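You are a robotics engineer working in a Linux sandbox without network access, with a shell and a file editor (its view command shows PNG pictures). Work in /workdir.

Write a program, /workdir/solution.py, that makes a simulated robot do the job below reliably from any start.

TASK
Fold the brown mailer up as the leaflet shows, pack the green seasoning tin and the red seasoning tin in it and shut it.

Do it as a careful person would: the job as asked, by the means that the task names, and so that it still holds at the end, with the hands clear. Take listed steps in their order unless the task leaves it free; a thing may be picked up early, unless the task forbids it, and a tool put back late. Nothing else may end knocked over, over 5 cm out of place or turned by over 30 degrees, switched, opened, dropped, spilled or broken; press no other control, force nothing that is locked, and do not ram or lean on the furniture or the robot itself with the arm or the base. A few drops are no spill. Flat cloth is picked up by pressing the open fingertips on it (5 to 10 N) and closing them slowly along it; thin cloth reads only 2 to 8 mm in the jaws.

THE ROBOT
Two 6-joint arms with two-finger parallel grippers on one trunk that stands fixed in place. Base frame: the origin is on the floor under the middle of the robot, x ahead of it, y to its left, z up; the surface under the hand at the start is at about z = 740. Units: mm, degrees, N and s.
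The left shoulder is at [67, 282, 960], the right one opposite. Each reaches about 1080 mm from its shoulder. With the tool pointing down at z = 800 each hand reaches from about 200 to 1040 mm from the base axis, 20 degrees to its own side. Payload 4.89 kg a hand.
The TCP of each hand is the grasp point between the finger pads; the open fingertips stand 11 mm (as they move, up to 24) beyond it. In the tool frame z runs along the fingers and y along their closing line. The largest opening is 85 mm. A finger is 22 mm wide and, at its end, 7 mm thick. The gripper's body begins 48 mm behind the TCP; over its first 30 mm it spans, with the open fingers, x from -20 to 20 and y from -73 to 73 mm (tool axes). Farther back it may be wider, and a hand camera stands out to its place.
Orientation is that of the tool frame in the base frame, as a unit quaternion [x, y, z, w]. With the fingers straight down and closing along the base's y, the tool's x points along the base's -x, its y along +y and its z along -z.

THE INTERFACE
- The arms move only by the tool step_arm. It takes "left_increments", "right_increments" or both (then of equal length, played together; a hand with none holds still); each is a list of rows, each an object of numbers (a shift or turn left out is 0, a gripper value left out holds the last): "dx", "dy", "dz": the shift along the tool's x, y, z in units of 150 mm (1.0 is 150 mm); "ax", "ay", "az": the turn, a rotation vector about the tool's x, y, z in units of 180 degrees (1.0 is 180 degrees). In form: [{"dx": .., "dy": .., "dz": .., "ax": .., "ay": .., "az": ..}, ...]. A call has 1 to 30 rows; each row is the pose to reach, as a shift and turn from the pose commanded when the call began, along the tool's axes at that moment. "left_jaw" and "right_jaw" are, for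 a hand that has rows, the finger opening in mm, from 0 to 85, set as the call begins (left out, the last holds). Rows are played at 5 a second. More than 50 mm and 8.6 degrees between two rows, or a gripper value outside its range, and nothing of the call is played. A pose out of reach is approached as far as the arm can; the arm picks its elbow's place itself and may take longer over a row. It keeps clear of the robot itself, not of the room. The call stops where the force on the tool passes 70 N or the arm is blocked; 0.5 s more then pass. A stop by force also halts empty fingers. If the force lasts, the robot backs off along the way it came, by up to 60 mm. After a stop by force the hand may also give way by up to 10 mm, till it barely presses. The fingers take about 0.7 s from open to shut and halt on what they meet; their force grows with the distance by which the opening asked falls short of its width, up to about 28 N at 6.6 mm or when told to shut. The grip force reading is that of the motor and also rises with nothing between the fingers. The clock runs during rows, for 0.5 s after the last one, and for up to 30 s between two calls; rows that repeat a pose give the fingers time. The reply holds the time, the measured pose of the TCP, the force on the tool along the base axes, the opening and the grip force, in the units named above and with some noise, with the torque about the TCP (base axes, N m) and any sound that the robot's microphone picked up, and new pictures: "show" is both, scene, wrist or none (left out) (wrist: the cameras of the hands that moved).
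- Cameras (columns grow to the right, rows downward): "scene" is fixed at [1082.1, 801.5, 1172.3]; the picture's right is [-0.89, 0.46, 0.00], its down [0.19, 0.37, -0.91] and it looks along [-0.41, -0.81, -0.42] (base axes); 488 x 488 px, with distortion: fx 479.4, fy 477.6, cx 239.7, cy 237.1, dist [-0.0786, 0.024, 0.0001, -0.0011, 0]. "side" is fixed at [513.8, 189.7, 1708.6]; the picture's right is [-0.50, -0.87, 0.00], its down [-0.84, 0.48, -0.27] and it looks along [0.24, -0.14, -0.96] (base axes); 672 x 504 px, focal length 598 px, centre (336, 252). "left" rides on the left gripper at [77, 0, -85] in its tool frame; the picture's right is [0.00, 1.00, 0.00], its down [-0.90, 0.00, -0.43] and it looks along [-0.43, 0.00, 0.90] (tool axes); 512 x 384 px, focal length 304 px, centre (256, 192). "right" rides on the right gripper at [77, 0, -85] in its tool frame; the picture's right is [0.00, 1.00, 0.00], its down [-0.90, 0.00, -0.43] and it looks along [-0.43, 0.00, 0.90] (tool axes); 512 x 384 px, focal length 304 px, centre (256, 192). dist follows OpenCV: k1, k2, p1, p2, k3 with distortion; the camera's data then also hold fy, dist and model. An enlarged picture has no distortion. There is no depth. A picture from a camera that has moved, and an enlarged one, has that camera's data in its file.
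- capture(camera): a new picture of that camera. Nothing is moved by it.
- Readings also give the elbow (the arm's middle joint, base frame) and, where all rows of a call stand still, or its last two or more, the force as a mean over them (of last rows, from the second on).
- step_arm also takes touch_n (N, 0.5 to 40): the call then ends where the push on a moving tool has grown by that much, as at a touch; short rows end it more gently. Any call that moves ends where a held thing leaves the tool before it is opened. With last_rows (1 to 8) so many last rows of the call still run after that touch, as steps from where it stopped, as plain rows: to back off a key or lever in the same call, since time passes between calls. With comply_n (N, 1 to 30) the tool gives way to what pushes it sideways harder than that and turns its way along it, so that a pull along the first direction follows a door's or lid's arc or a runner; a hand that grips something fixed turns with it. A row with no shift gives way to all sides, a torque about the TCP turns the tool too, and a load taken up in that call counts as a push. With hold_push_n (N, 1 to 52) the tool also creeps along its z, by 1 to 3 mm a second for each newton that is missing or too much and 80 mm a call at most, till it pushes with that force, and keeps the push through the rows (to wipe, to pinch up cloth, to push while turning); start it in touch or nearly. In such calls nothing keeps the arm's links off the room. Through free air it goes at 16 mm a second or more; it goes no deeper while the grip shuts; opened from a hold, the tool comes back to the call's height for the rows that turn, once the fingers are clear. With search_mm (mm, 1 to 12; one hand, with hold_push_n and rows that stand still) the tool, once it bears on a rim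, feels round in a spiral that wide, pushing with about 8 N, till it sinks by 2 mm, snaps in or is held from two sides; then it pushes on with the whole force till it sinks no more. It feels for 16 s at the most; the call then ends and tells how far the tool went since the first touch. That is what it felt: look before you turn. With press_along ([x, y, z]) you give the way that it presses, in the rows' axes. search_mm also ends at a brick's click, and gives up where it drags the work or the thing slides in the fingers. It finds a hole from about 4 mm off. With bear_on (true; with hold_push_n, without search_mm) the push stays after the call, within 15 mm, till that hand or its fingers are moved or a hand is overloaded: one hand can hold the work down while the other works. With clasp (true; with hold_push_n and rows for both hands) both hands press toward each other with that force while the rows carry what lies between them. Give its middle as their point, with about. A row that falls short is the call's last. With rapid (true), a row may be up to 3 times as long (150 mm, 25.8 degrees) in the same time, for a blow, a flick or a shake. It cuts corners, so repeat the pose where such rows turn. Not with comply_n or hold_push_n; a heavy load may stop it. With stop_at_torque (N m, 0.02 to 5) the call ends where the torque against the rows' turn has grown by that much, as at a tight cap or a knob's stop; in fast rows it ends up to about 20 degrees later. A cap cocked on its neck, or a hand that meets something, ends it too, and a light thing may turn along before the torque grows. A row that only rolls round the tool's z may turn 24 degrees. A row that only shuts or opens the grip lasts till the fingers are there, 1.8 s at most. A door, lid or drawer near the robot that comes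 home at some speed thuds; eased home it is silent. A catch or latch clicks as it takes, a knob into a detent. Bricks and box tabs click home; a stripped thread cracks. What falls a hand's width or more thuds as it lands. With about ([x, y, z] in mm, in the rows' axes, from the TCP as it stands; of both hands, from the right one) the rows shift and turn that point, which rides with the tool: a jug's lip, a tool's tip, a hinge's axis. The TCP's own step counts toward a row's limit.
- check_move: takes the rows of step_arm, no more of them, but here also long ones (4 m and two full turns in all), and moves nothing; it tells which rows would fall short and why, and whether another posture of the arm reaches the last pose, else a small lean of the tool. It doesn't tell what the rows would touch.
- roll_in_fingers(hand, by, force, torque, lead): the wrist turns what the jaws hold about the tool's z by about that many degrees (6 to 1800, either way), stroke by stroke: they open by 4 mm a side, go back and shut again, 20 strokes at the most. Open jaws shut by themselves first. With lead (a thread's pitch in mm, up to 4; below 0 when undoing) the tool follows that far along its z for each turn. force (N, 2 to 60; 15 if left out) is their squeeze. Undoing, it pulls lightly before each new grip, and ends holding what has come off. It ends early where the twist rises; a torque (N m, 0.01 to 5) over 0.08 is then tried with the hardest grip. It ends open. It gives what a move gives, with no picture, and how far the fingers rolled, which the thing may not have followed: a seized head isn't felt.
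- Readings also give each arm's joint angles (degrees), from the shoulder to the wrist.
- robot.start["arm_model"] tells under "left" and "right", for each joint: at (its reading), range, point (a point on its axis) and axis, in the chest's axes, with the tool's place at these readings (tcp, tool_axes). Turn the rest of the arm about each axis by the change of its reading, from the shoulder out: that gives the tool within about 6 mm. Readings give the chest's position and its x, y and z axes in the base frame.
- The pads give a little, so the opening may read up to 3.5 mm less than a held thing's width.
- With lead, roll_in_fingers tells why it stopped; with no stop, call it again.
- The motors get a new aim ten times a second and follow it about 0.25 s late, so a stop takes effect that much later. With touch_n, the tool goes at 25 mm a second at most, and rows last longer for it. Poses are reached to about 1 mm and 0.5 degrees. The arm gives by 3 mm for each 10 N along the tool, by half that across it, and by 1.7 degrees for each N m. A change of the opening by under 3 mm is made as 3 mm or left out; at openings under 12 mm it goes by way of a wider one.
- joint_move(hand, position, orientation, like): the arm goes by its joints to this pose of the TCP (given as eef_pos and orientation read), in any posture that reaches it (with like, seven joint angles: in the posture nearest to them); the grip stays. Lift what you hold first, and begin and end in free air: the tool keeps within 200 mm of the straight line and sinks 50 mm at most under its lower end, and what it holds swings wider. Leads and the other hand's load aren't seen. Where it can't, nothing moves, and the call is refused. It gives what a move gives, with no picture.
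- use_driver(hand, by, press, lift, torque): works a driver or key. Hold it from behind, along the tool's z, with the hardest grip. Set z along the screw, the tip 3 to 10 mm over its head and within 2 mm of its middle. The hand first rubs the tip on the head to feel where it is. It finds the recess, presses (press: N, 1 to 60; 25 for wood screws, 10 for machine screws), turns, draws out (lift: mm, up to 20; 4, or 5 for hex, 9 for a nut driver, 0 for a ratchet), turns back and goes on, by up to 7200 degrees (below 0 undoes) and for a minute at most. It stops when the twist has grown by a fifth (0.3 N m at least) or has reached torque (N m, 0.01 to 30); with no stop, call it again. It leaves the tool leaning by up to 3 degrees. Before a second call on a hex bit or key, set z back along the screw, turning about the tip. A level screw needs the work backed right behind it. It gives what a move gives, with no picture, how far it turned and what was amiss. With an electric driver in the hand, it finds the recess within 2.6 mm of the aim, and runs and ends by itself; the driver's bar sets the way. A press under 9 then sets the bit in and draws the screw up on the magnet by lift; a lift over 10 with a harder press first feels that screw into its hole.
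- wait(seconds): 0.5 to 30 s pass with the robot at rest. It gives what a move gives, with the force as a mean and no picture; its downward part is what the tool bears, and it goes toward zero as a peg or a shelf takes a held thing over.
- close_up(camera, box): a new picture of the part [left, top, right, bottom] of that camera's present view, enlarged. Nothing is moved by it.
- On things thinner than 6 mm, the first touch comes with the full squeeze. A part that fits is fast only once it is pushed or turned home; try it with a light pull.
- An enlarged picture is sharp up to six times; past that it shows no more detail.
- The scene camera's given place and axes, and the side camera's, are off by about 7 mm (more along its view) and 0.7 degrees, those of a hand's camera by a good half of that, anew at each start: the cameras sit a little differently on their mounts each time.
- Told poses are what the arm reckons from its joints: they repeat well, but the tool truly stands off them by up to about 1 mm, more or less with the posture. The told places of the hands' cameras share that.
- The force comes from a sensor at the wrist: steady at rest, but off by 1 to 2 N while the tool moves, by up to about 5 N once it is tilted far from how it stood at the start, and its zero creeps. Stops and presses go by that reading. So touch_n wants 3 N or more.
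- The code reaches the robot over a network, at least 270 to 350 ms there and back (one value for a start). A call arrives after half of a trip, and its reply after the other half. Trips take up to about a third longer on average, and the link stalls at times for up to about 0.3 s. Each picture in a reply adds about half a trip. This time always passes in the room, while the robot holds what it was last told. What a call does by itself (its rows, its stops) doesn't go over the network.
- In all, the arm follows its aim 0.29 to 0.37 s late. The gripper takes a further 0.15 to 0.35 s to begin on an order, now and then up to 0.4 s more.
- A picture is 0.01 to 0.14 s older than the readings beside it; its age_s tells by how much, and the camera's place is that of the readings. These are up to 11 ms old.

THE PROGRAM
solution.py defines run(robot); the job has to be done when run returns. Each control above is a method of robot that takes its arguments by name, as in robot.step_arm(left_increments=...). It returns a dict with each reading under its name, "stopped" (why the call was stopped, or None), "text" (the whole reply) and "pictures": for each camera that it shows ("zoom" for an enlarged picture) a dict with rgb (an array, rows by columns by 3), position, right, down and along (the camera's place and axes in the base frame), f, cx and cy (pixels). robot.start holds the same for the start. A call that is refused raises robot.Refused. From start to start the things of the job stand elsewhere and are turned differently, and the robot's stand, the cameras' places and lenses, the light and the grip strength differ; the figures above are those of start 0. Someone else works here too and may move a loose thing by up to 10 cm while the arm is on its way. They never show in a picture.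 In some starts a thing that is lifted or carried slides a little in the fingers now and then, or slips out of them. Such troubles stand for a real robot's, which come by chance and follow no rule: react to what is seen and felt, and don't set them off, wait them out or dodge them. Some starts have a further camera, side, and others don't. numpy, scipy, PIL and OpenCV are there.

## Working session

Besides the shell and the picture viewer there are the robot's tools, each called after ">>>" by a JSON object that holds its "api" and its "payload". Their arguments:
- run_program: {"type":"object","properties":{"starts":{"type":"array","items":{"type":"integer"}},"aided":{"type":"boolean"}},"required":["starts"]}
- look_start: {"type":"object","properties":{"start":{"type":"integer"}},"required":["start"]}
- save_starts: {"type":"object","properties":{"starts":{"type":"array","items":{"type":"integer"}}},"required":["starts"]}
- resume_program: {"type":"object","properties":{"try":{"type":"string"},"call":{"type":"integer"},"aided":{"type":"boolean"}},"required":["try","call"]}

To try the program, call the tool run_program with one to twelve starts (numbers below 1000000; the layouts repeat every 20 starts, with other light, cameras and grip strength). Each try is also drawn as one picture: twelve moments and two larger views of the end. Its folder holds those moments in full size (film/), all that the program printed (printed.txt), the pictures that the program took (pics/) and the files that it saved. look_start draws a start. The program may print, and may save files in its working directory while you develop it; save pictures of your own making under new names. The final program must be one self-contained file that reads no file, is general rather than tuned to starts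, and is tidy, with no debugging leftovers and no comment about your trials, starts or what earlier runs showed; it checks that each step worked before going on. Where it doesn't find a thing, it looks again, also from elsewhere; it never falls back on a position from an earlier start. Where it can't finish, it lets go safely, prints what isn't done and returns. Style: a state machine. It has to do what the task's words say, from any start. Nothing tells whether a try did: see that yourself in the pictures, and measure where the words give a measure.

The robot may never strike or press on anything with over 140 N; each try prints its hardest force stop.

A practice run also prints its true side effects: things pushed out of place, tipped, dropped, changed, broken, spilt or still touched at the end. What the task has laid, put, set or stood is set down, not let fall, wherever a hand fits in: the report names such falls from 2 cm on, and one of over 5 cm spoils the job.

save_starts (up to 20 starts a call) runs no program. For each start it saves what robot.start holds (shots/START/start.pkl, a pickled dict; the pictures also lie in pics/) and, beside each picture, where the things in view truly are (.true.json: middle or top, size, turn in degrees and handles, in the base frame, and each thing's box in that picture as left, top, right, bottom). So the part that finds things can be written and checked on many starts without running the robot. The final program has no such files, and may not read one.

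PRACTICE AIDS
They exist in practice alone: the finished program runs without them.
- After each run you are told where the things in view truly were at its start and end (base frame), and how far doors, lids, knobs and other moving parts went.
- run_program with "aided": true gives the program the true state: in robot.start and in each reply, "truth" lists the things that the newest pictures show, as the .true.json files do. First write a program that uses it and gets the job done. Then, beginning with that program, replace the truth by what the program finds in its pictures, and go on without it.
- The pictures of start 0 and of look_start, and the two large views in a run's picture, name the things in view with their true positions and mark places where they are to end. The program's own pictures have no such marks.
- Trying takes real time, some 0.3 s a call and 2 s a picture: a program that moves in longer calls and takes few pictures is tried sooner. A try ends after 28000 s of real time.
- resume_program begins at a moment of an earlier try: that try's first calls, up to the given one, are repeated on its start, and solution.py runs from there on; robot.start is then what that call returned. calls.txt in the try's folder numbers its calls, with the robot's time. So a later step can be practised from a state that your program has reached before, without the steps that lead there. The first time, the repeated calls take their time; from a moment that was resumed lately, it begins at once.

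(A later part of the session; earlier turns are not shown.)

```bash
cd /workdir; cat src/a_geom.py src/b_arm.py
```

```text
"""Fold a roll-end mailer from its flat blank, pack two tins in it and shut it.

Lengths are in mm, angles in degrees, forces in N, and poses are 4 x 4 matrices.
"""
import contextlib
import itertools
from functools import partial

import cv2
import numpy as np
from scipy import ndimage
from scipy.spatial.transform import Rotation

X, Y, Z = np.eye(3)
HANDS = ("left", "right")
SIDES = (1, -1)
TABLE = 740.0


class Trouble(Exception):
    """A step did not work out."""


class NoWay(Trouble):
    """A hand cannot get to a pose without coming too near something."""


# ---------------------------------------------------------------- geometry

def vec(*values):
    return np.array(values, float)


def unit(v):
    return np.asarray(v, float) / np.linalg.norm(v)


def sin(degrees):
    return np.sin(np.radians(degrees))


def cos(degrees):
    return np.cos(np.radians(degrees))


def wrap(degrees):
    return (degrees + 180.0) % 360.0 - 180.0


def other(hand):
    return "right" if hand == "left" else "left"


def shift(*offset):
    """A pose that only shifts."""
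    pose = np.eye(4)
    pose[:3, 3] = offset if len(offset) == 3 else offset[0]
    return pose


def turn(axis, degrees, point=(0.0, 0.0, 0.0)):
    """A pose that turns about an axis through a point."""
    x, y, z = unit(axis)
    cross = np.array([[0, -z, y], [z, 0, -x], [-y, x, 0]])
    pose = np.eye(4)
    pose[:3, :3] += sin(degrees) * cross + (1 - cos(degrees)) * cross @ cross
    pose[:3, 3] = np.asarray(point, float) - pose[:3, :3] @ point
    return pose


def lying(spots, height=TABLE):
    """The pose, or poses, of a thing that lies at (x, y, yaw)."""
    spots = np.asarray(spots, float)
    poses = np.zeros(spots.shape[:-1] + (4, 4)) + shift(0, 0, height)
    c, s = cos(spots[..., 2]), sin(spots[..., 2])
    poses[..., 0, 0], poses[..., 0, 1], poses[..., 1, 0], poses[..., 1, 1] = c, -s, s, c
    poses[..., :2, 3] = spots[..., :2]
    return poses


def spot_of(pose):
    return vec(pose[0, 3], pose[1, 3], np.degrees(np.arctan2(pose[1, 0], pose[0, 0])))


def alike(spot, model):
    """The spot of a thing whose two ends are alike, with its yaw nearest to that of another spot."""
    return vec(*spot[:2], model[2] + wrap(2 * (spot[2] - model[2])) / 2)


def gap(a, b):
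    """The distance and the angle between two poses."""
    spin = np.clip((np.trace(a[:3, :3].T @ b[:3, :3]) - 1) / 2, -1, 1)
    return np.linalg.norm(a[:3, 3] - b[:3, 3]), np.degrees(np.arccos(spin))


def offset(a, b):
    """About how far a thing's rim moves between two poses."""
    far, turned = gap(a, b)
    return far + 1.5 * turned


def place(pose, points):
    """Points of a frame, seen from outside. With several poses, one set of points for each."""
    origin = pose[..., :3, 3] if pose.ndim == 2 else pose[..., None, :3, 3]
    return np.asarray(points, float) @ np.swapaxes(pose[..., :3, :3], -1, -2) + origin


def inverse(pose):
    return np.linalg.inv(pose)


def between(a, b, step, angle):
    """Poses that lead evenly from a to b (without a), at most step and angle apart."""
    spin = Rotation.from_matrix(a[:3, :3].T @ b[:3, :3]).as_rotvec()
    span = b[:3, 3] - a[:3, 3]
    count = int(np.ceil(max(np.linalg.norm(span) / step, np.degrees(np.linalg.norm(spin)) / angle, 0.5)))
    poses = []
    for part in np.arange(1, count + 1) / count:
        pose = shift(a[:3, 3] + span * part)
        pose[:3, :3] = a[:3, :3] @ Rotation.from_rotvec(spin * part).as_matrix()
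        poses.append(pose)
    return poses


def block(pose, low, high):
    """An obstacle: the box between two corners in a frame."""
    low, high = np.asarray(low, float), np.asarray(high, float)
    return inverse(pose @ shift((low + high) / 2)), abs(high - low) / 2


def distance(points, blocks):
    """How far each point is from the nearest block."""
    nearest = np.full(points.shape[:-1], 1e6, np.float32)
    flat = points.reshape(-1, 3).astype(np.float32)
    for back, half in blocks:
        over = np.abs(flat @ back[:3, :3].T.astype(np.float32) + back[:3, 3].astype(np.float32))
        over = np.maximum(over - half.astype(np.float32), 0)
        nearest = np.minimum(nearest, np.einsum("ij,ij->i", over, over).reshape(nearest.shape))
    return np.sqrt(nearest)


# ---------------------------------------------------------------- arms and hands

TRUNK = block(np.eye(4), (-150, -560, 0), (150, 560, 920))
NO_LOAD = np.zeros((0, 4))


def tip_reach(opening):
    """How far the fingertips stand beyond the TCP at this opening."""
    return 24.2 - 57.0 * (0.9949 - np.sqrt(1 - (opening / 114.0 - 0.101) ** 2))


def tool(point, along, camera, opening=0.0, x=0.0, y=0.0):
    """The TCP pose that puts the spot (x, y) of the fingertips' plane at a point.

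    The fingers run in the direction `along`, and the hand's camera lies on the side of `camera`.
    """
    along = unit(along)
    closing = unit(np.cross(along, camera))
    pose = np.eye(4)
    pose[:3, :3] = np.column_stack([np.cross(closing, along), closing, along])
    pose[:3, 3] = np.asarray(point, float) - pose[:3, :3] @ vec(x, y, tip_reach(opening))
    return pose


def hand_balls(opening):
    """Balls (x, y, z, radius) that make up a hand, in its tool frame."""
    tip, half = tip_reach(opening), opening / 2
    pairs = [(0, half + 4, tip - 11, 12), (0, half + 7, tip - 30, 13), (0, half + 21, tip - 51, 15),
             (0, half / 2 + 6, tip - 60, 20), (0, 46 + opening / 7, -60, 18), (0, 16, -74, 28),
             (-40, 10, -99, 24), (80, 10, -96, 25)]
    singles = [(52, 0, -108, 16), (0, 0, -120, 45), (0, 0, -165, 45), (0, 0, -205, 45)]
    return np.array([(x, side * y, z, r) for x, y, z, r in pairs for side in (-1, 1)] + singles, float)


class Arm:
    """Kinematics of one arm in its elbow-up posture."""

    LINK_BALLS = [(0, 0.0, 70), (0, 0.25, 57), (0, 0.5, 57), (0, 0.7, 57), (0, 0.89, 80), (1, 0.23, 74), (2, 0.0, 62),
                  (2, 0.25, 55), (2, 0.5, 55), (2, 0.75, 50), (3, 0.0, 60), (4, 0.0, 60), (4, 1.0, 60)]

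    def __init__(self, start, hand):
        model = start["arm_model"][hand]
        points = np.array(model["point"]) + start["chest position"]
        normal = vec(*model["axis"][1])
        self.side = 1.0 if hand == "left" else -1.0
        self.base = points[0]
        self.limits = np.delete(np.array(model["range"]), 2, axis=0)
        in_plane = points - np.outer((points - self.base) @ normal, normal)
        self.upper = np.linalg.norm(in_plane[3] - in_plane[1])
        self.fore = np.linalg.norm(in_plane[4] - in_plane[3])
        self.offset = (points[6] - self.base) @ normal
        tcp = vec(*model["tcp"]) + start["chest position"]
        along = np.cross(normal, model["axis"][5]) * self.side
        self.length = (tcp - points[5]) @ along
        self.wrist = (tcp - points[5]) @ vec(*model["axis"][5]) * self.side

    def solve(self, poses):
        """Joint angles (n x 6) for TCP poses, and the room left to the arm's limits (about mm)."""
        poses = np.asarray(poses).reshape(-1, 4, 4)
        along, x_axis = poses[:, :3, 2], poses[:, :3, 0]
        centre = poses[:, :3, 3] - self.length * along - self.base
        radius = np.maximum(np.hypot(centre[:, 0], centre[:, 1]), abs(self.offset) + 1e-6)
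        heading = np.arctan2(centre[:, 1], centre[:, 0]) - np.arcsin(self.offset / radius)
        out = np.stack([np.cos(heading), np.sin(heading), 0 * heading], 1)
        normal = np.cross(Z, out)
        link = np.cross(along, normal)
        link /= np.linalg.norm(link, axis=1, keepdims=True) + 1e-9
        wrist = centre - self.wrist * link
        r, h = (wrist * out).sum(1), wrist[:, 2]
        span = np.hypot(r, h)
        bend = np.arccos(np.clip((span ** 2 - self.upper ** 2 - self.fore ** 2) / (2 * self.upper * self.fore), -1, 1))
        lean = np.arctan2(r, h) - np.arctan2(self.fore * np.sin(bend), self.upper + self.fore * np.cos(bend))
        pitch = np.arctan2(link[:, 2], (link * out).sum(1))
        swing = np.arccos(np.clip(-self.side * (along * normal).sum(1), -1, 1))
        roll = self.side * np.arctan2((np.cross(link, x_axis) * along).sum(1), -(link * x_axis).sum(1))
        joints = np.degrees(np.stack([-self.side * heading, lean, bend, lean + bend + pitch, swing, roll], 1))
        slack = np.minimum(joints - self.limits[:, 0], self.limits[:, 1] - joints)
        slack[:, 2] = self.limits[2, 1] - joints[:, 2]
        slack[:, 4] = 75.0 - abs(joints[:, 4] - 90.0)
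        near = np.minimum(radius - 260.0, centre[:, 0] - 150.0)
        return joints, np.min([2.5 * slack.min(1), self.upper + self.fore - span, near], axis=0)

    def frames(self, joints):
        """TCP poses (n x 4 x 4) and the ends of the links (n x 6 x 3) for joint angles."""
        heading, lean, bend, pitch, swing, roll = np.asarray(joints).reshape(-1, 6).T[:, :, None]
        out = cos(heading) * X - self.side * sin(heading) * Y
        normal = np.cross(Z, out)
        elbow = self.upper * (sin(lean) * out + cos(lean) * Z)
        fore = elbow + self.fore * (sin(lean + bend) * out + cos(lean + bend) * Z)
        link = cos(pitch - lean - bend) * out + sin(pitch - lean - bend) * Z
        aside = self.offset * normal
        centre = fore + aside + self.wrist * link
        along = sin(swing) * np.cross(normal, link) - self.side * cos(swing) * normal
        x_axis = self.side * sin(roll) * np.cross(along, link) - cos(roll) * link
        poses = np.zeros((len(out), 4, 4)) + np.eye(4)
        poses[:, :3] = np.stack([x_axis, np.cross(along, x_axis), along, self.base + centre + self.length * along], 2)
        return poses, np.stack([1.35 * aside, elbow + 1.35 * aside, elbow, fore, fore + aside, centre], 1) + self.base

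    def balls(self, joints, hand):
        """Centres (n x k x 3) and radii (k) of the balls of the hand and then of the arm."""
        poses, ends = self.frames(joints)
        links = np.stack([ends[:, k] * (1 - part) + ends[:, k + 1] * part for k, part, _ in self.LINK_BALLS], 1)
        return np.concatenate([place(poses, hand[:, :3]), links], 1), np.r_[hand[:, 3], [b[2] for b in self.LINK_BALLS]]


def apart(centres, radii, others, their_radii):
    """The clearance between two sets of balls, for each of the first set's n places."""
    squares = (centres ** 2).sum(-1)[..., None] + (others ** 2).sum(-1)[..., None, :]
    squares = squares - 2 * centres @ np.swapaxes(others, -1, -2)
    return (np.sqrt(np.maximum(squares, 0)) - radii[:, None] - their_radii).min((-1, -2))


class Rig:
    """The two hands: their moves, their readings and their cameras."""

    MARGIN = 28.0

    def __init__(self, robot):
        self.robot = robot
        self.readings = dict(robot.start)
        self.arms = {hand: Arm(robot.start, hand) for hand in HANDS}
        self.aim = {hand: self.pose(hand) for hand in HANDS}
        self.resting = {hand: tool((340, 540 * self.arms[hand].side, 1120), -Z, -X, 85) for hand in HANDS}
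        self.load = {hand: NO_LOAD for hand in HANDS}
        self.random = np.random.default_rng(0)
        self.busy = set()
        self.table = None
        self.clicks = 0

    def call(self, control, **arguments):
        try:
            reply = getattr(self.robot, control)(**arguments)
        except self.robot.Refused as refusal:
            raise Trouble(f"the robot refused a move ({refusal})")
        self.readings.update(reply)
        self.clicks += sum(line.count("click") for line in reply["text"].splitlines() if line.startswith("heard"))
        return reply

    def pose(self, hand):
        pose = shift(self.readings[hand + "_eef_pos"])
        pose[:3, :3] = Rotation.from_quat(self.readings[hand + "_orientation"]).as_matrix()
        return pose

    def force(self, hand):
        return vec(*self.readings[hand + "_contact_force"])

    def opening(self, hand):
        return float(np.clip(self.readings[hand + "_grip_width"], 0, 85))

    def joints(self, hand):
        return np.delete(self.readings[hand + "_joint angles"], 2)

    def balls(self, hand):
        """The balls of an arm as it stands, with its load."""
        shape = np.vstack([hand_balls(self.opening(hand)), self.load[hand]])
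        centres, radii = self.arms[hand].balls(self.joints(hand), shape)
        return centres[0], radii

    def wait(self, seconds):
        self.call("wait", seconds=seconds)

    def move(self, hand, poses, step=40.0, angle=8.0, jaw=None, **options):
        """Lead the TCP through poses. Returns why it stopped short, or None."""
        rows = []
        for pose in np.asarray(poses).reshape(-1, 4, 4):
            rows += between(rows[-1] if rows else self.aim[hand], pose, step, angle)
        if jaw is not None:
            options[hand + "_jaw"] = float(jaw)
        for _ in range(len(rows) // 30 + 6):
            part, increments = rows[:30], []
            for change in inverse(self.aim[hand]) @ np.array(part):
                amounts = np.r_[change[:3, 3] / 150, Rotation.from_matrix(change[:3, :3]).as_rotvec() / np.pi]
                increments.append(dict(zip(("dx", "dy", "dz", "ax", "ay", "az"), amounts.tolist())))
            reply = self.call("step_arm", **{hand + "_increments": increments}, **options)
            stop = reply["stopped"] or ("out of reach" if "out of reach" in reply["text"] else None)
            self.aim[hand] = self.pose(hand) if stop or "hold_push_n" in options else part[-1]
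            if stop and "left the tool" in stop:
                if len(self.load[hand]):
                    self.load[hand] = NO_LOAD
                    return stop
                rows = rows[int(np.argmin([sum(gap(self.aim[hand], row)) for row in part])):]
                rows = between(self.aim[hand], rows[0], step, angle) + rows[1:]
                continue
            rows = rows[30:]
            if stop or not rows:
                return stop
        return stop

    def go(self, hand, poses, **options):
        """A move that has to arrive."""
        stop = self.move(hand, poses, **options)
        if stop:
            raise (NoWay if stop == "out of reach" else Trouble)(f"the {hand} hand was stopped: {stop}")

    def ease(self, hand, poses, force=12.0):
        """A slow move that has to arrive without meeting anything."""
        self.go(hand, poses, step=10, touch_n=force)

    def go_by(self, hand, offset, **options):
        self.go(hand, shift(offset) @ self.aim[hand], **options)

    def jaw(self, hand, opening, rows=5):
        self.move(hand, [self.aim[hand]] * rows, jaw=opening)

    def touch(self, hand, depth, force=3.5):
        """Feel downward. Tells whether something was met."""
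        return self.move(hand, shift(-depth * Z) @ self.aim[hand], step=1.5, touch_n=force) is not None

    def push(self, hand, poses, force, direction, **options):
        """Lead the TCP through poses while it keeps pushing in a direction."""
        along = (self.aim[hand][:3, :3].T @ direction).tolist()
        return self.move(hand, poses, hold_push_n=force, press_along=along, **options)

    def bear(self, hand, force):
        """Press down, and keep pressing while the other hand works."""
        for _ in range(3):
            self.push(hand, [self.aim[hand]] * 8, force, -Z, bear_on=True)
            if self.force(hand)[2] > 0.7 * force:
                return
        raise Trouble(f"the {hand} hand finds nothing to press on")

    def unload(self, hand):
        """Take a downward push off, and find out where the freed hand is aimed."""
        for _ in range(6):
            if self.force(hand)[2] < 4:
                break
            self.move(hand, [shift(np.clip(self.force(hand)[2] / 3, 2, 10) * Z) @ self.aim[hand]] * 2)
        self.aim[hand] = self.pose(hand)

    def clearance(self, hand, joints, opening, blocks, others=None):
        """How far the arm keeps from the table, the blocks and the other arm, and a load from the table's edges."""
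        shape = np.vstack([hand_balls(opening), self.load[hand]])
        centres, radii = self.arms[hand].balls(joints, shape)
        free = np.minimum(distance(centres, blocks), centres[..., 2] - TABLE) - radii
        trunk = distance(centres[:, :len(shape)], [TRUNK]) - shape[:, 3]
        others = self.balls(other(hand)) if others is None else others
        limits = [free.min(1), trunk.min(1), apart(centres, radii, *others) - 15]
        if len(self.load[hand]):
            limits.append(inland(self.table, centres[:, :2].mean(1)) - 50)
        return np.min(limits, axis=0)

    def balls_at(self, hand, poses):
        """The balls of an arm at all of these poses together."""
        centres, radii = self.arms[hand].balls(self.arms[hand].solve(poses)[0], hand_balls(50))
        return centres.reshape(-1, 3), np.tile(radii, len(centres))

    @contextlib.contextmanager
    def staying(self, hand):
        """A hand stays where it is while the other one moves."""
        self.busy.add(hand)
        try:
            yield
        finally:
            self.busy.discard(hand)

    def rest(self, hand, blocks):
        """Take an arm out of the other one's way, unless it is busy."""
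        if hand not in self.busy:
            self.fly(hand, self.resting[hand], blocks)

    def detours(self, hand, ends, count=800):
        """Ways (n x 4 sets of joint angles) between two poses by two stops, the shortest first."""
        arm = self.arms[hand]
        joints = arm.solve(ends)[0]
        amount = self.random.uniform(0, 1, (count, 1, 1)) ** 0.7
        amount[0] = 0
        rising = self.random.choice((1.0, 1.0, 0.1), (count, 2, 1))
        aside = self.random.normal(0, 1, (count, 2, 3)) * (170, 170, 50) * (1 - 0.6 * rising)
        away = (self.random.uniform(0, 380, (count, 2, 1)) * Z
                - self.random.uniform(-30, 130, (count, 2, 1)) * ends[:, :3, 2])
        stops = np.tile(ends, (count, 1, 1, 1))
        stops[..., :3, 3] += amount * (aside + rising * away)
        middle, room = arm.solve(stops)
        ways = np.concatenate([np.tile(joints[0], (count, 1, 1)), middle.reshape(-1, 2, 6),
                               np.tile(joints[1], (count, 1, 1))], 1)
        ways = ways[(room.reshape(-1, 2).min(1) > 5) | (amount.ravel() == 0)]
        return ways[np.argsort(np.linalg.norm(np.diff(ways, axis=1)[..., :3], axis=2).sum(1))]

    def route(self, hand, goal, opening, blocks):
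        """A short way to a pose that keeps clear, and by how much it fails to (0 or less)."""
        arm, ends = self.arms[hand], np.array([self.aim[hand], goal])
        joints, room = arm.solve(ends)
        if room[1] < 0:
            raise NoWay(f"a pose is out of the {hand} arm's reach")
        given, parts = self.clearance(hand, joints, opening, blocks), np.linspace(0, 1, 15)[1:, None]
        ways, best = self.detours(hand, ends), (-np.inf, None)
        for ways in np.array_split(ways, len(ways) // 16 + 1) + [None] * 40:
            if ways is None:
                ways = np.tile(best[1], (16, 1, 1))
                ways[:, 1:3] += self.random.normal(0, 1, (16, 2, 6)) * self.random.uniform(1, 16, (16, 2, 1))
                poses = arm.frames(ways[:, 1:3])[0]
                again, room = arm.solve(poses)
                sound = (room > 5) & (abs(again - ways[:, 1:3].reshape(-1, 6)).max(1) < 1)
                ways = np.vstack([ways[sound.reshape(-1, 2).all(1)], [best[1]]])
            dense = (ways[:, :-1, None] * (1 - parts) + ways[:, 1:, None] * parts).reshape(-1, 6)
            off = np.linalg.norm(arm.frames(dense)[0][:, None, :3, 3] - ends[:, :3, 3], axis=2)
            wanted = np.minimum(self.MARGIN, (given - 2 + 0.25 * off).min(1))
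            spare = (self.clearance(hand, dense, opening, blocks) - wanted).reshape(len(ways), -1).min(1)
            if spare.max() >= 0:
                return ways[np.argmax(spare >= 0)], 0.0
            best = max(best, (spare.max(), ways[spare.argmax()]), key=lambda entry: entry[0])
        return best[::-1]

    def transfer(self, hand, goal, blocks, **options):
        """Go to a pose near the work, which the other arm leaves first."""
        self.rest(other(hand), blocks)
        self.fly(hand, goal, blocks, **options)

    def fly(self, hand, goal, blocks, jaw=None, step=45.0):
        """Go to a pose through free air."""
        if sum(gap(goal, self.aim[hand])) < 2 and jaw is None:
            return
        way, spare = self.route(hand, goal, max(self.opening(hand), jaw or 0), blocks)
        if spare < -15:
            raise NoWay(f"the {hand} hand finds no clear way")
        poses = []
        for a, b in zip(way[:-1], way[1:]):
            count = int(np.ceil(max(abs(b - a)[:3].max() / 4, abs(b - a).max() / 6)))
            poses += list(self.arms[hand].frames(np.linspace(a, b, count + 1))[0][1:])
        self.go(hand, poses[:-1] + [goal, goal], step=step, jaw=jaw)
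        if gap(self.pose(hand), goal)[0] > 1.0:
            self.aim[hand] = self.pose(hand)
            self.go(hand, [goal, goal])
```

```bash
cd /workdir; cat src/e_ways.py src/f_plan.py
```

```text
# ---------------------------------------------------------------- the hands' ways, in the mailer's frame
# All are written for a hand that works on the right side while the other holds from the left.

def sided(poses, side):
    """Poses as they are (side 1) or mirrored to the left side (side -1)."""
    return np.diag([side, 1, 1, 1]) @ np.asarray(poses) @ np.diag([1, side, 1, 1])


def flank(point, push, opening=20.0, lean=0.0):
    """The fingers' flat side looks along `push`, with its lower edge at a point."""
    return tool(point, push * sin(lean) - Z * cos(lean), -push, opening, x=-11)


def underside(hinge, out, length, angle):
    """A point on the lower face of a panel that is folded up by an angle."""
    return hinge + (out * cos(angle) + Z * sin(angle)) * length + (out * sin(angle) - Z * cos(angle)) * CARD / 2


def pusher(panel, spot, tilt, bearing):
    """Shut fingers that lean against a spot of a panel's outer face; the bearing runs from the right to the front."""
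    normal, point = -panel[:3, 2], place(panel, spot)
    up = vec(cos(bearing) * sin(tilt), -sin(bearing) * sin(tilt), cos(tilt))
    pose = tool(point, -up, np.cross(np.cross(up, Z), -up))
    corners = [(x, side * y, z) for x in (-11, 11) for side in (-1, 1) for y, z in ((6.5, 24.2), (13, 12))]
    return shift(-normal * ((place(pose, corners) - point) @ normal).min()) @ pose


def astride(x, z, y, tilt=0.0, lean=0.0, opening=0.0, twist=90.0):
    """The leading fingertip is at (x, y, z); twisted by 90 degrees, the fingers close across the side wall."""
    pose = turn(X, lean) @ turn(Y, tilt) @ turn(Z, -twist) @ tool((0, 0, 0), -Z, X, opening)
    tip = place(pose, (-11 * cos(twist), opening / 2 * sin(twist), tip_reach(opening)))
    return shift(vec(x, y, z) - tip) @ pose


def slanted(x, y, tilt, camera):
    """Shut fingers that come down on the card from the left."""
    return tool((x, y, CARD), vec(sin(tilt), 0, -cos(tilt)), camera * Y, y=-6.5 * camera)


class Hold:
    """How one hand keeps the mailer in place: its pose, its opening, and how it comes and goes."""

    def __init__(self, pose, opening, force, back, pinch=False):
        self.pose, self.opening, self.force, self.pinch = pose, opening, force, pinch
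        self.near = pose if pinch else shift(10 * Z) @ pose
        self.entry = self.near @ shift(0, 0, -back)


# A pinched wall creeps through the fingers. The low hold ends with a fingertip on the floor; the high one, which
# leans clear of a folded wing, has to be renewed before the palm comes down on the wall.
HOLDS = {
    "floor": Hold(slanted(-45, 25, 50, 1), 0, 35, 50),
    "lid": Hold(slanted(-35, 160, 50, -1), 0, 35, 50),
    "flap": Hold(tool((-152, 0, CARD), vec(sin(55), 0, -cos(55)), Z, 70, x=-11), 70, 32, 40),
    "inside": Hold(slanted(-45, -12, 38, -1), 0, 35, 130),
    "low wall": Hold(sided(astride(80, 14, 4, lean=25, opening=20), -1), 20, 35, 85, pinch=True),
    "high wall": Hold(sided(astride(80, 33, 13, lean=36, opening=20), -1), 20, 35, 70, pinch=True),
    "edge": Hold(tool((-94.8, -5, 66), vec(sin(28), 0, -cos(28)), -X, 50, x=-3), 50, 30, 40),
}


class Edge:
    """A free edge of the flat blank that is pushed up to start a crease."""

    def __init__(self, hinge, out, length, angle, force):
        self.hinge, self.out, self.length, self.angle, self.force = vec(*hinge, CARD / 2), out, length, angle, force

    def at(self, angle, beyond=0.0, above=0.0):
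        return flank(underside(self.hinge, self.out, self.length + beyond, angle) + above * Z, -self.out)


EDGES = {"front": Edge((-35, -54), -Y, 63, 42, 16), "tuck": Edge((-20, 221.5), Y, 56, 42, 16),
         "side": Edge((160, 0), X, 63.5, 60, 12)}


def behind(angle, radius, lean):
    """Under the lid, which takes the back wall along."""
    return flank((-30, 54 + radius * cos(angle), CARD / 2 + radius * sin(angle)), -Y, lean=lean)


def on_wall(end, angle, off=0.0):
    """Against the back wall (end 1) or the front wall (end -1) at a fold angle."""
    lean = np.clip((135 - angle) * 0.75, 0, 50) if end > 0 else np.clip((115 - angle) * 0.5, 10, 25)
    return flank(underside(vec(-30, 54 * end, CARD / 2), end * Y, 50, angle) + off * end * Y, -end * Y, lean=lean)


UNDER_LID = ([flank((-30, y, z), -Y, lean=lean) for y, z, lean in
              ((286, 22, 0), (283, 10, 20), (273, 10, 20), (270, 14, 25), (265, 20, 30))]
             + [behind(angle, 205, 30) for angle in (8, 12, 16, 20)])
LID_OVER = ([behind(angle, 200, 30) for angle in (25, 35, 45)]
            + [behind(angle, 196, np.clip(125 - angle, 0, 30)) for angle in range(55, 136, 10)])
UNDER_FRONT = [flank((-30, -y, z), Y, lean=lean) for y, z, lean in
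               ((128, 20, 0), (124, 8, 15), (112, 9, 18), (107, 14, 22), (98, 22, 25), (88, 32, 25))]


def ear_way(end, wall=88.0):
    """Round an ear of the back wall (end 1) or the front wall (end -1), from bent back to well folded in."""
    if end > 0:
        steps = ((-48, 42, -45, 17), (-25, 42, -45, 17), (5, 42, -38, 17), (30, 40, -20, 17), (60, 37, 5, 19),
                 (90, 33, 30, 23), (120, 28, 50, 27), (145, 25, 68, 29), (162, 25, 72, 29))
    else:
        steps = ((-48, 30, 80, 17), (-25, 30, 80, 17), (5, 30, 70, 17), (30, 30, 50, 17), (60, 28, 25, 19),
                 (90, 25, 0, 23), (120, 23, -15, 28), (145, 22, -20, 30), (165, 22, -22, 30))
    name = ("back ear" if end > 0 else "front ear", 1)
    way = [pusher(panel_poses({"front": wall, "back": wall, name: angle})[name],
                  (126 if angle < 70 else 123, end * (54 + height), 0), tilt, bearing)
           for angle, tilt, bearing, height in steps]
    return [shift((70, 10, 50) if end > 0 else (0, 0, 70)) @ way[0]] + way


def before_lid(y):
    """Against the inner face of the standing lid, where that is at y, as high as a side flap reaches."""
    return pusher(shift(y * Y) @ turn(X, -90), (70, -125, 0), 46, 70)


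def raised(angle):
    """Under the side flap, which goes up as a whole."""
    part = np.clip((angle - 22) / 38, 0, 1)
    return astride(86.3 + 120 * cos(angle), 120 * sin(angle) - 24, -14 * part, 18, 12 * part, 20, twist=0)


SIDE_UP = ([astride(x, 7.5, 0, 15, 0, 20, twist=0) for x in (230, 215)]
           + [raised(angle) for angle in (18, 22, 27, 33, 40, 50, 60, 70, 78)])
ROLL = [(astride(*step), step[-1]) for step in
        ((104, 96, -12, 25, 14, 20), (80, 92, -10, 30, 16, 20), (66, 90, -8, 30, 18, 60), (43, 80, -4, 30, 20, 60),
         (40, 68, 0, 22, 25, 60), (46, 52, 8, 12, 31, 50), (58, 37, 18, 3, 38, 37), (67, 27, 26, 0, 44, 28))]
SQUEEZE = astride(91, 27, 26, lean=44)
BOXED = {"front": 90, "back": 90,
         **{(name, side): 90 for name in ("front ear", "back ear", "outer", "top", "inner") for side in (-1, 1)}}
SHUT = {**BOXED, "lid": 90, "tuck": 90, ("wing", 1): 90, ("wing", -1): 90}


def wing_way(lid):
    """Round a wing of the standing lid."""
    steps = ((-25, 45, -28), (0, 45, -25), (30, 45, -8), (60, 45, 12), (90, 42, 35), (120, 40, 52), (150, 40, 62),
             (178, 40, 68))
    way = [pusher(panel_poses({**BOXED, "lid": lid, ("wing", 1): angle})["wing", 1], (115.3, 167, 0), tilt, bearing)
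           for angle, tilt, bearing in steps]
    return [shift(55, 0, 10) @ way[0]] + way


def on_tuck(lid, tuck, opening=3.0):
    """The fingers have the tuck flap between them."""
    panel = panel_poses({**BOXED, "lid": lid, "tuck": tuck})["tuck"]
    return panel @ tool((20, 243.5, CARD / 2), vec(-sin(25), -cos(25), 0), vec(cos(25), -sin(25), 0), opening)


TUCK_OVER = ((-15, 50), (-30, 80), (-40, 105), (-45, 120))


def on_lid(lid, back, lean, opening):
    """The rear fingertip is on the lid, `back` from the tuck flap's crease."""
    point = place(panel_poses({**BOXED, "lid": lid})["lid"], (20, 221.5 - back, 0))
    return tool(point - vec(0, cos(lean), sin(lean)) * opening / 2, vec(0, sin(lean), -cos(lean)), X, opening)


LID_DOWN = ((-24, 18, -20, 85), (0, 20, -15, 85), (20, 22, -15, 85), (40, 22, -15, 85))
TUCK_IN = ((40, 22, -15, 44), (44, 24, 0, 44), (46, 30, 12, 44), (48, 38, 18, 44), (55, 39, 22, 44), (61, 40, 27, 44),
           (68, 40, 29, 44), (68, 34, 18, 44))
LID_HOME = ((72, 28, 10, 44), (77, 22, 0, 44), (83, 22, 0, 44), (87, 22, 0, 44), (90, 22, 0, 44), (92, 22, 0, 44))
SLOT = 37.0
TIN_GRIP = tool((0, 3, 5 + 11 * sin(15)), vec(0, sin(15), -cos(15)), -Y, TIN[0])


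def tin_rest(x, above=0.0, y=5.5):
    """Where a tin is set down: tilted, so that the hand stays clear of the side wall."""
    tilt = 14 * x / SLOT
    return shift(x, y, CARD + above + TIN[0] / 2 * abs(sin(tilt))) @ turn(Y, -tilt)


TIN_IN = [shift(0, -112, 85), shift(0, -10, 80), shift(0, 0, 70), shift(0, 1, 30)]
TIN_LOAD = np.c_[place(inverse(TIN_GRIP), [(x, y, 12) for x in (-15, 15) for y in (-34, 0, 34)]), [17] * 6]
TIN_OUTLINE = np.c_[rounded(*TIN[:2], 12), np.zeros(16)]
CARRY_OUTLINE = np.vstack([TIN_OUTLINE + 30 * Z, [(x, y, 150) for x in (-75, 75) for y in (-70, -25, 20)]])
FLOOR_PRESS = tool((0, -8, CARD), -Z, -Y, 80)
LEANING_PRESS = tool((0, -2, CARD), vec(0, sin(22), -cos(22)), -Y, 80, x=11)
BOARD_PRESS = tool((0, 0, BOARD[2]), -Z, -Y, 70)
HALF_TURN = turn(Z, 180)


# ---------------------------------------------------------------- where to work

def outline_of(folds, names=PANELS):
    """Points along the edges of the named panels."""
    points, poses = [], panel_poses(folds)
    for name in names:
        corners = np.c_[PANELS[name][3], np.zeros(len(PANELS[name][3]))]
        for a, b in zip(corners, np.roll(corners, 1, 0)):
            points += list(place(poses[name], np.linspace(a, b, int(np.linalg.norm(b - a) / 35) + 1, endpoint=False)))
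    return np.array(points)[np.unique(np.round(np.array(points) / 14), axis=0, return_index=True)[1]]


BOARD_OUTLINE = np.array([(x, y, 5) for x in np.linspace(-60, 60, 5) for y in np.linspace(-95, 95, 7)])
BOARD_GRIPS = np.array([[shift(0, y, BOARD[2]) @ turn(Z, yaw) @ TIN_GRIP for yaw in (90, -90)] for y in (-50, 50)])


def board_block(spot):
    return block(lying(spot), (*-BOARD[:2] / 2, 0), (*BOARD[:2] / 2, BOARD[2] + TIN[2]))


class Stage:
    """What a step needs: a hold, unbroken ways for the working hand, and the table under some points.

    `moving` is how costly it is to move the mailer just before this stage; with None it stays where it is.
    """

    def __init__(self, hold, ways, folds, moving, on_table=()):
        self.hold_name, self.hold, self.ways, self.moving = hold, HOLDS.get(hold), ways, moving
        self.work = np.concatenate(ways)
        self.held = np.array([self.hold.pose, self.hold.entry]) if hold else np.zeros((0, 4, 4))
        points = [(x, y) for x in (-93, 93) for y in (-54, 54)] + list(on_table)
        if hold:
            points.append(place(self.hold.pose, 20 * Z)[:2])
        self.on_table = np.c_[points, np.zeros(len(points))]
        shape = hand_balls(30)
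        hands = place(np.concatenate([self.work, self.held]), shape[:, :3]).reshape(-1, 3)
        self.outline = outline_of(folds)
        radii = np.r_[np.resize(shape[:, 3], len(hands)), np.zeros(len(self.outline))]
        balls = np.c_[np.vstack([hands, self.outline]), radii]
        self.low = balls[balls[:, 2] - balls[:, 3] < 60]


def make_stages():
    walls = {"front": 90, "back": 90, "tuck": 20}
    half = {**walls, **{name: 90 for name in BOXED if name[1] == -1}}
    boxed = {**BOXED, "tuck": 20}
    stroke = {name: [edge.at(0, 7, 6), edge.at(edge.angle)] for name, edge in EDGES.items()}
    ears, wing = [ear_way(1), ear_way(-1)], [wing_way(0)]
    roll = [SIDE_UP[0], SIDE_UP[-1]] + [ROLL[k][0] for k in (0, 3, 5, 7)] + [SQUEEZE @ shift(0, 0, -90)]
    side = [[before_lid(25), before_lid(74)], stroke["side"], roll]
    tuck = [on_tuck(0, 20) @ shift(0, 0, -50)] + [on_tuck(*step) for step in TUCK_OVER[1::2]]
    lid = [on_lid(*LID_DOWN[0]) @ shift(0, 0, -40), on_lid(*LID_DOWN[-1]), on_lid(*TUCK_IN[-2]), on_lid(*LID_HOME[-1])]
    tins = np.array([TIN_IN[0], tin_rest(SLOT), tin_rest(-SLOT)]) @ TIN_GRIP
    return {
        "crease front": Stage("floor", [stroke["front"]], {}, None, [(-35, -125)]),
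        "crease tuck": Stage("lid", [stroke["tuck"]], {}, 2.0, [(-20, 286)]),
        "back": Stage("flap", [[UNDER_LID[1], UNDER_LID[4], LID_OVER[2], LID_OVER[7], LID_OVER[-1]],
                               [on_wall(1, 58, 45), on_wall(1, 110), on_wall(1, 156)]], {}, 2.0),
        "front": Stage("flap", [[UNDER_FRONT[1], UNDER_FRONT[-1], on_wall(-1, 72), on_wall(-1, 156),
                                 shift(60 * Z) @ on_wall(-1, 72, 12)]], walls, 2.5),
        "first ears": Stage("inside", ears, walls, 2.5),
        "first side": Stage("inside", side, walls, 3.0, [(232, 0)]),
        "second ears": Stage("low wall", ears, half, 0.8),
        "second side": Stage("low wall", side, half, 0.8, [(232, 0)]),
        "second wing": Stage("low wall", wing, boxed, 0.8),
        "first wing": Stage("high wall", wing, boxed, 0.8),
        "tuck": Stage("high wall", [tuck], boxed, 1.0),
        "pack": Stage(None, [tins], boxed, 1.2),
        "shut": Stage("edge", [lid], boxed, None),
    }


STAGES = make_stages()


def travel(a, b):
    """The effort of sliding the mailer from each of the spots a to each of the spots b."""
    far = np.linalg.norm(a[:, None, :2] - b[None, :, :2], axis=2)
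    turned = abs(wrap(a[:, None, 2] - b[None, :, 2]))
    return np.where(far + turned < 1, 0, 1 + far / 400 + turned / 60)


def circling(leg):
    """Card under two fingers only turns while it slides, so a leg that mostly turns goes in small loops."""
    length = np.linalg.norm(np.diff(leg[:, :2], axis=0), axis=1).sum()
    loops = int((abs(leg[-1, 2] - leg[0, 2]) / 0.25 - length) / 90 + 0.8)
    if loops < 1:
        return leg
    parts = np.linspace(0, 1, 10 * loops + len(leg))
    spots = np.column_stack([np.interp(parts, np.linspace(0, 1, len(leg)), column) for column in leg.T])
    return spots + 14 * np.column_stack([sin(360 * loops * parts), cos(360 * loops * parts) - 1, 0 * parts])


class Planner:
    """Chooses where the board waits, and for each stage where the mailer lies and which hand works on which side."""

    def __init__(self, rig, table, leaflet):
        self.arms, self.table, self.blocks = rig.arms, table, room_blocks(table, leaflet)
        self.resting = {hand: rig.balls_at(hand, rig.resting[hand]) for hand in HANDS}
        self.random = np.random.default_rng(1)
        grid = np.mgrid[250:1000:25, -800:800:25].reshape(2, -1).T.astype(float)
        self.grid = grid[inland(table, np.c_[grid, np.full(len(grid), TABLE)]) > 55]
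        far = np.max([np.linalg.norm(self.grid - arm.base[:2], axis=1) for arm in rig.arms.values()], axis=0)
        self.spots = np.array([(x, y, yaw) for x, y in self.grid[far < 950] for yaw in range(-180, 180, 15)])
        self.margins = {}

    def reach(self, hand, poses, blocks, opening=30.0):
        """The room that one arm has at poses (any shape x 4 x 4), with its joints and balls."""
        shape = hand_balls(opening)
        joints, room = self.arms[hand].solve(poses)
        centres, radii = self.arms[hand].balls(joints, shape)
        links = slice(len(shape), None)
        room = np.min([room, (distance(centres, blocks) - radii).min(1),
                       (centres[:, links, 2] - radii[links]).min(1) - TABLE,
                       (distance(centres[:, :len(shape)], [TRUNK]) - shape[:, 3]).min(1),
                       apart(centres, radii, *self.resting[other(hand)])], axis=0)
        size = poses.shape[:-2]
        return room.reshape(size), joints.reshape(size + (6,)), centres.reshape(size + (-1, 3)), radii

    def margin(self, stage, hand, side, spots):
        """The least room (about mm) that a stage has with the mailer at each spot."""
        if len(spots) > 200:
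            return np.concatenate([self.margin(stage, hand, side, half) for half in np.array_split(spots, 2)])
        boxes = lying(spots)
        margin = inland(self.table, place(boxes, stage.on_table * (side, 1, 1))).min(1) + 5
        for arm, pose in [(hand, pose) for pose in stage.work] + [(other(hand), pose) for pose in stage.held]:
            left = margin > 0
            margin[left] = np.minimum(margin[left], self.arms[arm].solve(boxes[left] @ sided(pose, side))[1])
        left = margin > 0
        if not left.any():
            return margin
        boxes = boxes[left]
        room, joints, centres, radii = self.reach(hand, boxes[:, None] @ sided(stage.work, side), self.blocks)
        jumps = abs(np.diff(joints[..., 5], axis=1)) > 180
        jumps[:, np.cumsum([len(way) for way in stage.ways])[:-1] - 1] = False
        limits = [margin[left], room.min(1), np.where(jumps.any(1), -99, 99),
                  distance(place(boxes, stage.outline * (side, 1, 1)), self.blocks).min(1)]
        if stage.hold:
            room, _, holder, _ = self.reach(other(hand), boxes[:, None] @ sided(stage.held, side), self.blocks)
            fingers, rest = slice(0, -len(Arm.LINK_BALLS) - 2), slice(-len(Arm.LINK_BALLS) - 2, None)
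            limits += [room.min(1), apart(centres[:, :, rest], radii[rest], holder[:, :1], radii).min(1),
                       apart(centres[:, :, fingers], radii[fingers], holder[:, :1, rest], radii[rest]).min(1)]
        margin[left] = np.min(limits, axis=0)
        return margin

    def off_board(self, stage, side, spots, board):
        """How far a stage keeps from the board."""
        if len(spots) > 200:
            return np.concatenate([self.off_board(stage, side, half, board) for half in np.array_split(spots, 2)])
        points = place(lying(spots), stage.low[:, :3] * (side, 1, 1))
        return (distance(points, [board_block(board)]) - stage.low[:, 3]).min(1) - 10

    def off_tins(self, hand, spots, board):
        """The room that a hand has to take the tins off the board, with the open box at each spot."""
        room, _, centres, radii = self.reach(hand, lying(board) @ BOARD_GRIPS, self.blocks, 76)
        local = place(inverse(lying(spots)), centres.reshape(-1, 3))
        free = distance(local, [block(np.eye(4), (-95, -56, 0), (95, 92, 185))]).reshape(-1, *centres.shape[:3])
        return np.minimum((free - radii).min(3) - 10, room).max(2).min(1)

    def slide(self, outline, start, goal, blocks, margins=(22, 16, 10, 4)):
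        """Spots, close together, that lead a thing over the table from start to goal; None if there is no way."""
        goal = vec(*goal[:2], start[2] + wrap(goal[2] - start[2]))

        def room(spots):
            poses = lying(spots)
            points = place(poses, outline)
            return np.min([distance(points, blocks).min(-1), points[..., 0].min(-1) - 100,
                           inland(self.table, poses[..., :3, 3]) - 45], axis=0)

        given, parts = room(np.array([start, goal])), np.linspace(0, 1, 13)[1:, None]
        for margin in margins:
            ways = np.tile(np.linspace(start, goal, 4), (900, 1, 1))
            amounts = self.random.uniform(0, 1, (899, 1, 1)) * (190, 190, 0.4 * abs(goal[2] - start[2]) + 20)
            ways[1:, 1:3] += self.random.normal(0, 1, (899, 2, 3)) * amounts
            ways = ways[np.argsort(np.linalg.norm(np.diff(ways, axis=1) * (1, 1, 3), axis=2).sum(1))]
            for batch in np.array_split(ways, 30):
                dense = (batch[:, :-1, None] * (1 - parts) + batch[:, 1:, None] * parts).reshape(len(batch), -1, 3)
                off = np.linalg.norm((dense[:, :, None] - (start, goal)) * (1, 1, 3), axis=3)
                good = (room(dense) >= np.minimum(margin, (given - 1 + 0.04 * off).min(2))).all(1)
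                if good.any():
                    return np.vstack([start, dense[good.argmax()]])
        return None

    def parkings(self, board):
        """Places for the board, far from the two arms' common ground, each with a hand that reaches the tins there."""
        spots = np.c_[self.grid, np.full(len(self.grid), board[2])]
        points = place(lying(spots), BOARD_OUTLINE)
        free = (inland(self.table, points).min(1) > 8) & (distance(points, self.blocks).min(1) > 25)
        spots, found = spots[free], []
        for hand in HANDS:
            grips = np.concatenate([BOARD_GRIPS, [[BOARD_PRESS, HALF_TURN @ BOARD_PRESS]]])
            room = self.reach(hand, lying(spots)[:, None, None] @ grips, self.blocks, 76)[0].max(2).min(1)
            left = spots[room > 25]
            while len(left):
                found.append((left[np.linalg.norm(left[:, :2] - board[:2], axis=1).argmax()], hand))
                left = left[np.linalg.norm(left[:, :2] - found[-1][0][:2], axis=1) > 110]
        return [(spot, hand) for spot, hand in found if 150 < np.linalg.norm(spot[:2] - board[:2]) < 700]

    def sequence(self, margins, start, first):
        """The cheapest choice of a spot, a hand and a side for each stage, if this side is rolled first."""
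        spots, cost, trail = self.spots, 1.5 * travel(start[None], self.spots)[0], []
        for name, margin in margins.items():
            sides = [first] if name.startswith("first") else [-first] if name.startswith("second") else SIDES
            roles = [(hand, side) for hand, side in margin if side in sides]
            choices = np.array([margin[role] for role in roles], float)
            best, before = choices.max(0), np.arange(len(spots))
            if STAGES[name].moving:
                cheap, good = np.argsort(cost)[:80], np.flatnonzero(best > 3)
                total = cost[cheap, None] + STAGES[name].moving * travel(spots[cheap], spots[good])
                better = total.min(0) < cost[good]
                before[good[better]], cost[good[better]] = cheap[total.argmin(0)][better], total.min(0)[better]
            room = np.clip(best, 1, 40)
            cost = cost + np.where(best > 3, 3 * (1 - room / 40) ** 2 + 20 / room, np.inf)
            trail.append((name, roles, choices, before))
        stations, index = {}, cost.argmin()
        for name, roles, choices, before in reversed(trail):
            stations[name] = (spots[index], *roles[choices[:, index].argmax()], choices[:, index].max())
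            index = before[index]
        return cost.min(), stations

    def beside(self, margins, parking, packer):
        """What is left of the stages' margins with the board at a parking spot, from where one hand packs."""
        left, close = {name: {} for name in STAGES}, np.linalg.norm(self.spots[:, :2] - parking[:2], axis=1) < 480
        for name, hand, side in itertools.product(STAGES, HANDS, SIDES):
            if name != "pack" or hand == packer:
                margin = left[name][hand, side] = margins[name][hand, side].astype(np.float16)
                near = close & (margin > 3)
                margin[near] = np.minimum(margin[near], self.off_board(STAGES[name], side, self.spots[near], parking))
                if name == "pack":
                    margin[near] = np.minimum(margin[near], self.off_tins(hand, self.spots[near], parking))
        return left

    def rule_out(self, margin, spot, within):
        off = self.spots - spot
        margin[(np.linalg.norm(off[:, :2], axis=1) < 60) & (abs(wrap(off[:, 2])) < within)] = 0

    def plan(self, blank, board):
        """Returns the board's parking spot and, for each stage, (spot, working hand, side, margin).

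        The box is to end clear of the board's way home, and is best packed where the tins come in over the table.
        """
        def passes(outline, start, goal, blocks):
            return self.slide(outline, start, goal, self.blocks + blocks, [26]) is not None

        def propose(parking, margins, first):
            cost, stations = self.sequence(margins, blank, first)
            if np.isfinite(cost):
                plans.append((cost + np.linalg.norm(parking[:2] - board[:2]) / 500, parking, stations, margins))

        boxes, plans = lying(self.spots), []
        limits = {"shut": distance(place(boxes, outline_of(SHUT)), [board_block(board)]).min(1) - 5,
                  "pack": np.maximum(inland(self.table, place(boxes, [(-90, -165, 0), (90, -165, 0)])).min(1), 12)}
        margins = {name: {role: np.minimum(self.margin(stage, *role, self.spots), limits.get(name, np.inf))
                          for role in itertools.product(HANDS, SIDES)} for name, stage in STAGES.items()}
        for parking, packer in self.parkings(board):
            if passes(BOARD_OUTLINE, board, parking, panel_blocks(lying(blank), {})):
                left = self.beside(margins, parking, packer)
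                for first in SIDES:
                    propose(parking, left, first)
        while plans:
            plans.sort(key=lambda entry: entry[0])
            _, parking, stations, self.margins = plans.pop(0)
            end = stations["shut"][0]
            if not passes(BOARD_OUTLINE, parking, board, [block(lying(end), (-95, -56, 0), (95, 56, 68))]):
                for margin in self.margins["shut"].values():
                    self.rule_out(margin, end, 50)
                propose(parking, self.margins, stations["first side"][2])
            elif passes(outline_of({}), blank, stations["crease front"][0], [board_block(parking)]):
                return parking, stations
        raise Trouble("there is no place on the table where both hands can work on the mailer")

    def replan(self, stations, failed, here):
        """New stations for a stage that the arms did not manage at its station, and for the stages after it."""
        spot, hand, side, _ = stations[failed]
        self.rule_out(self.margins[failed][hand, side], spot, 20)
        names = list(STAGES)[list(STAGES).index(failed):]
        cost, new = self.sequence({name: self.margins[name] for name in names}, here, stations["first side"][2])
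        return new if np.isfinite(cost) else {}
```

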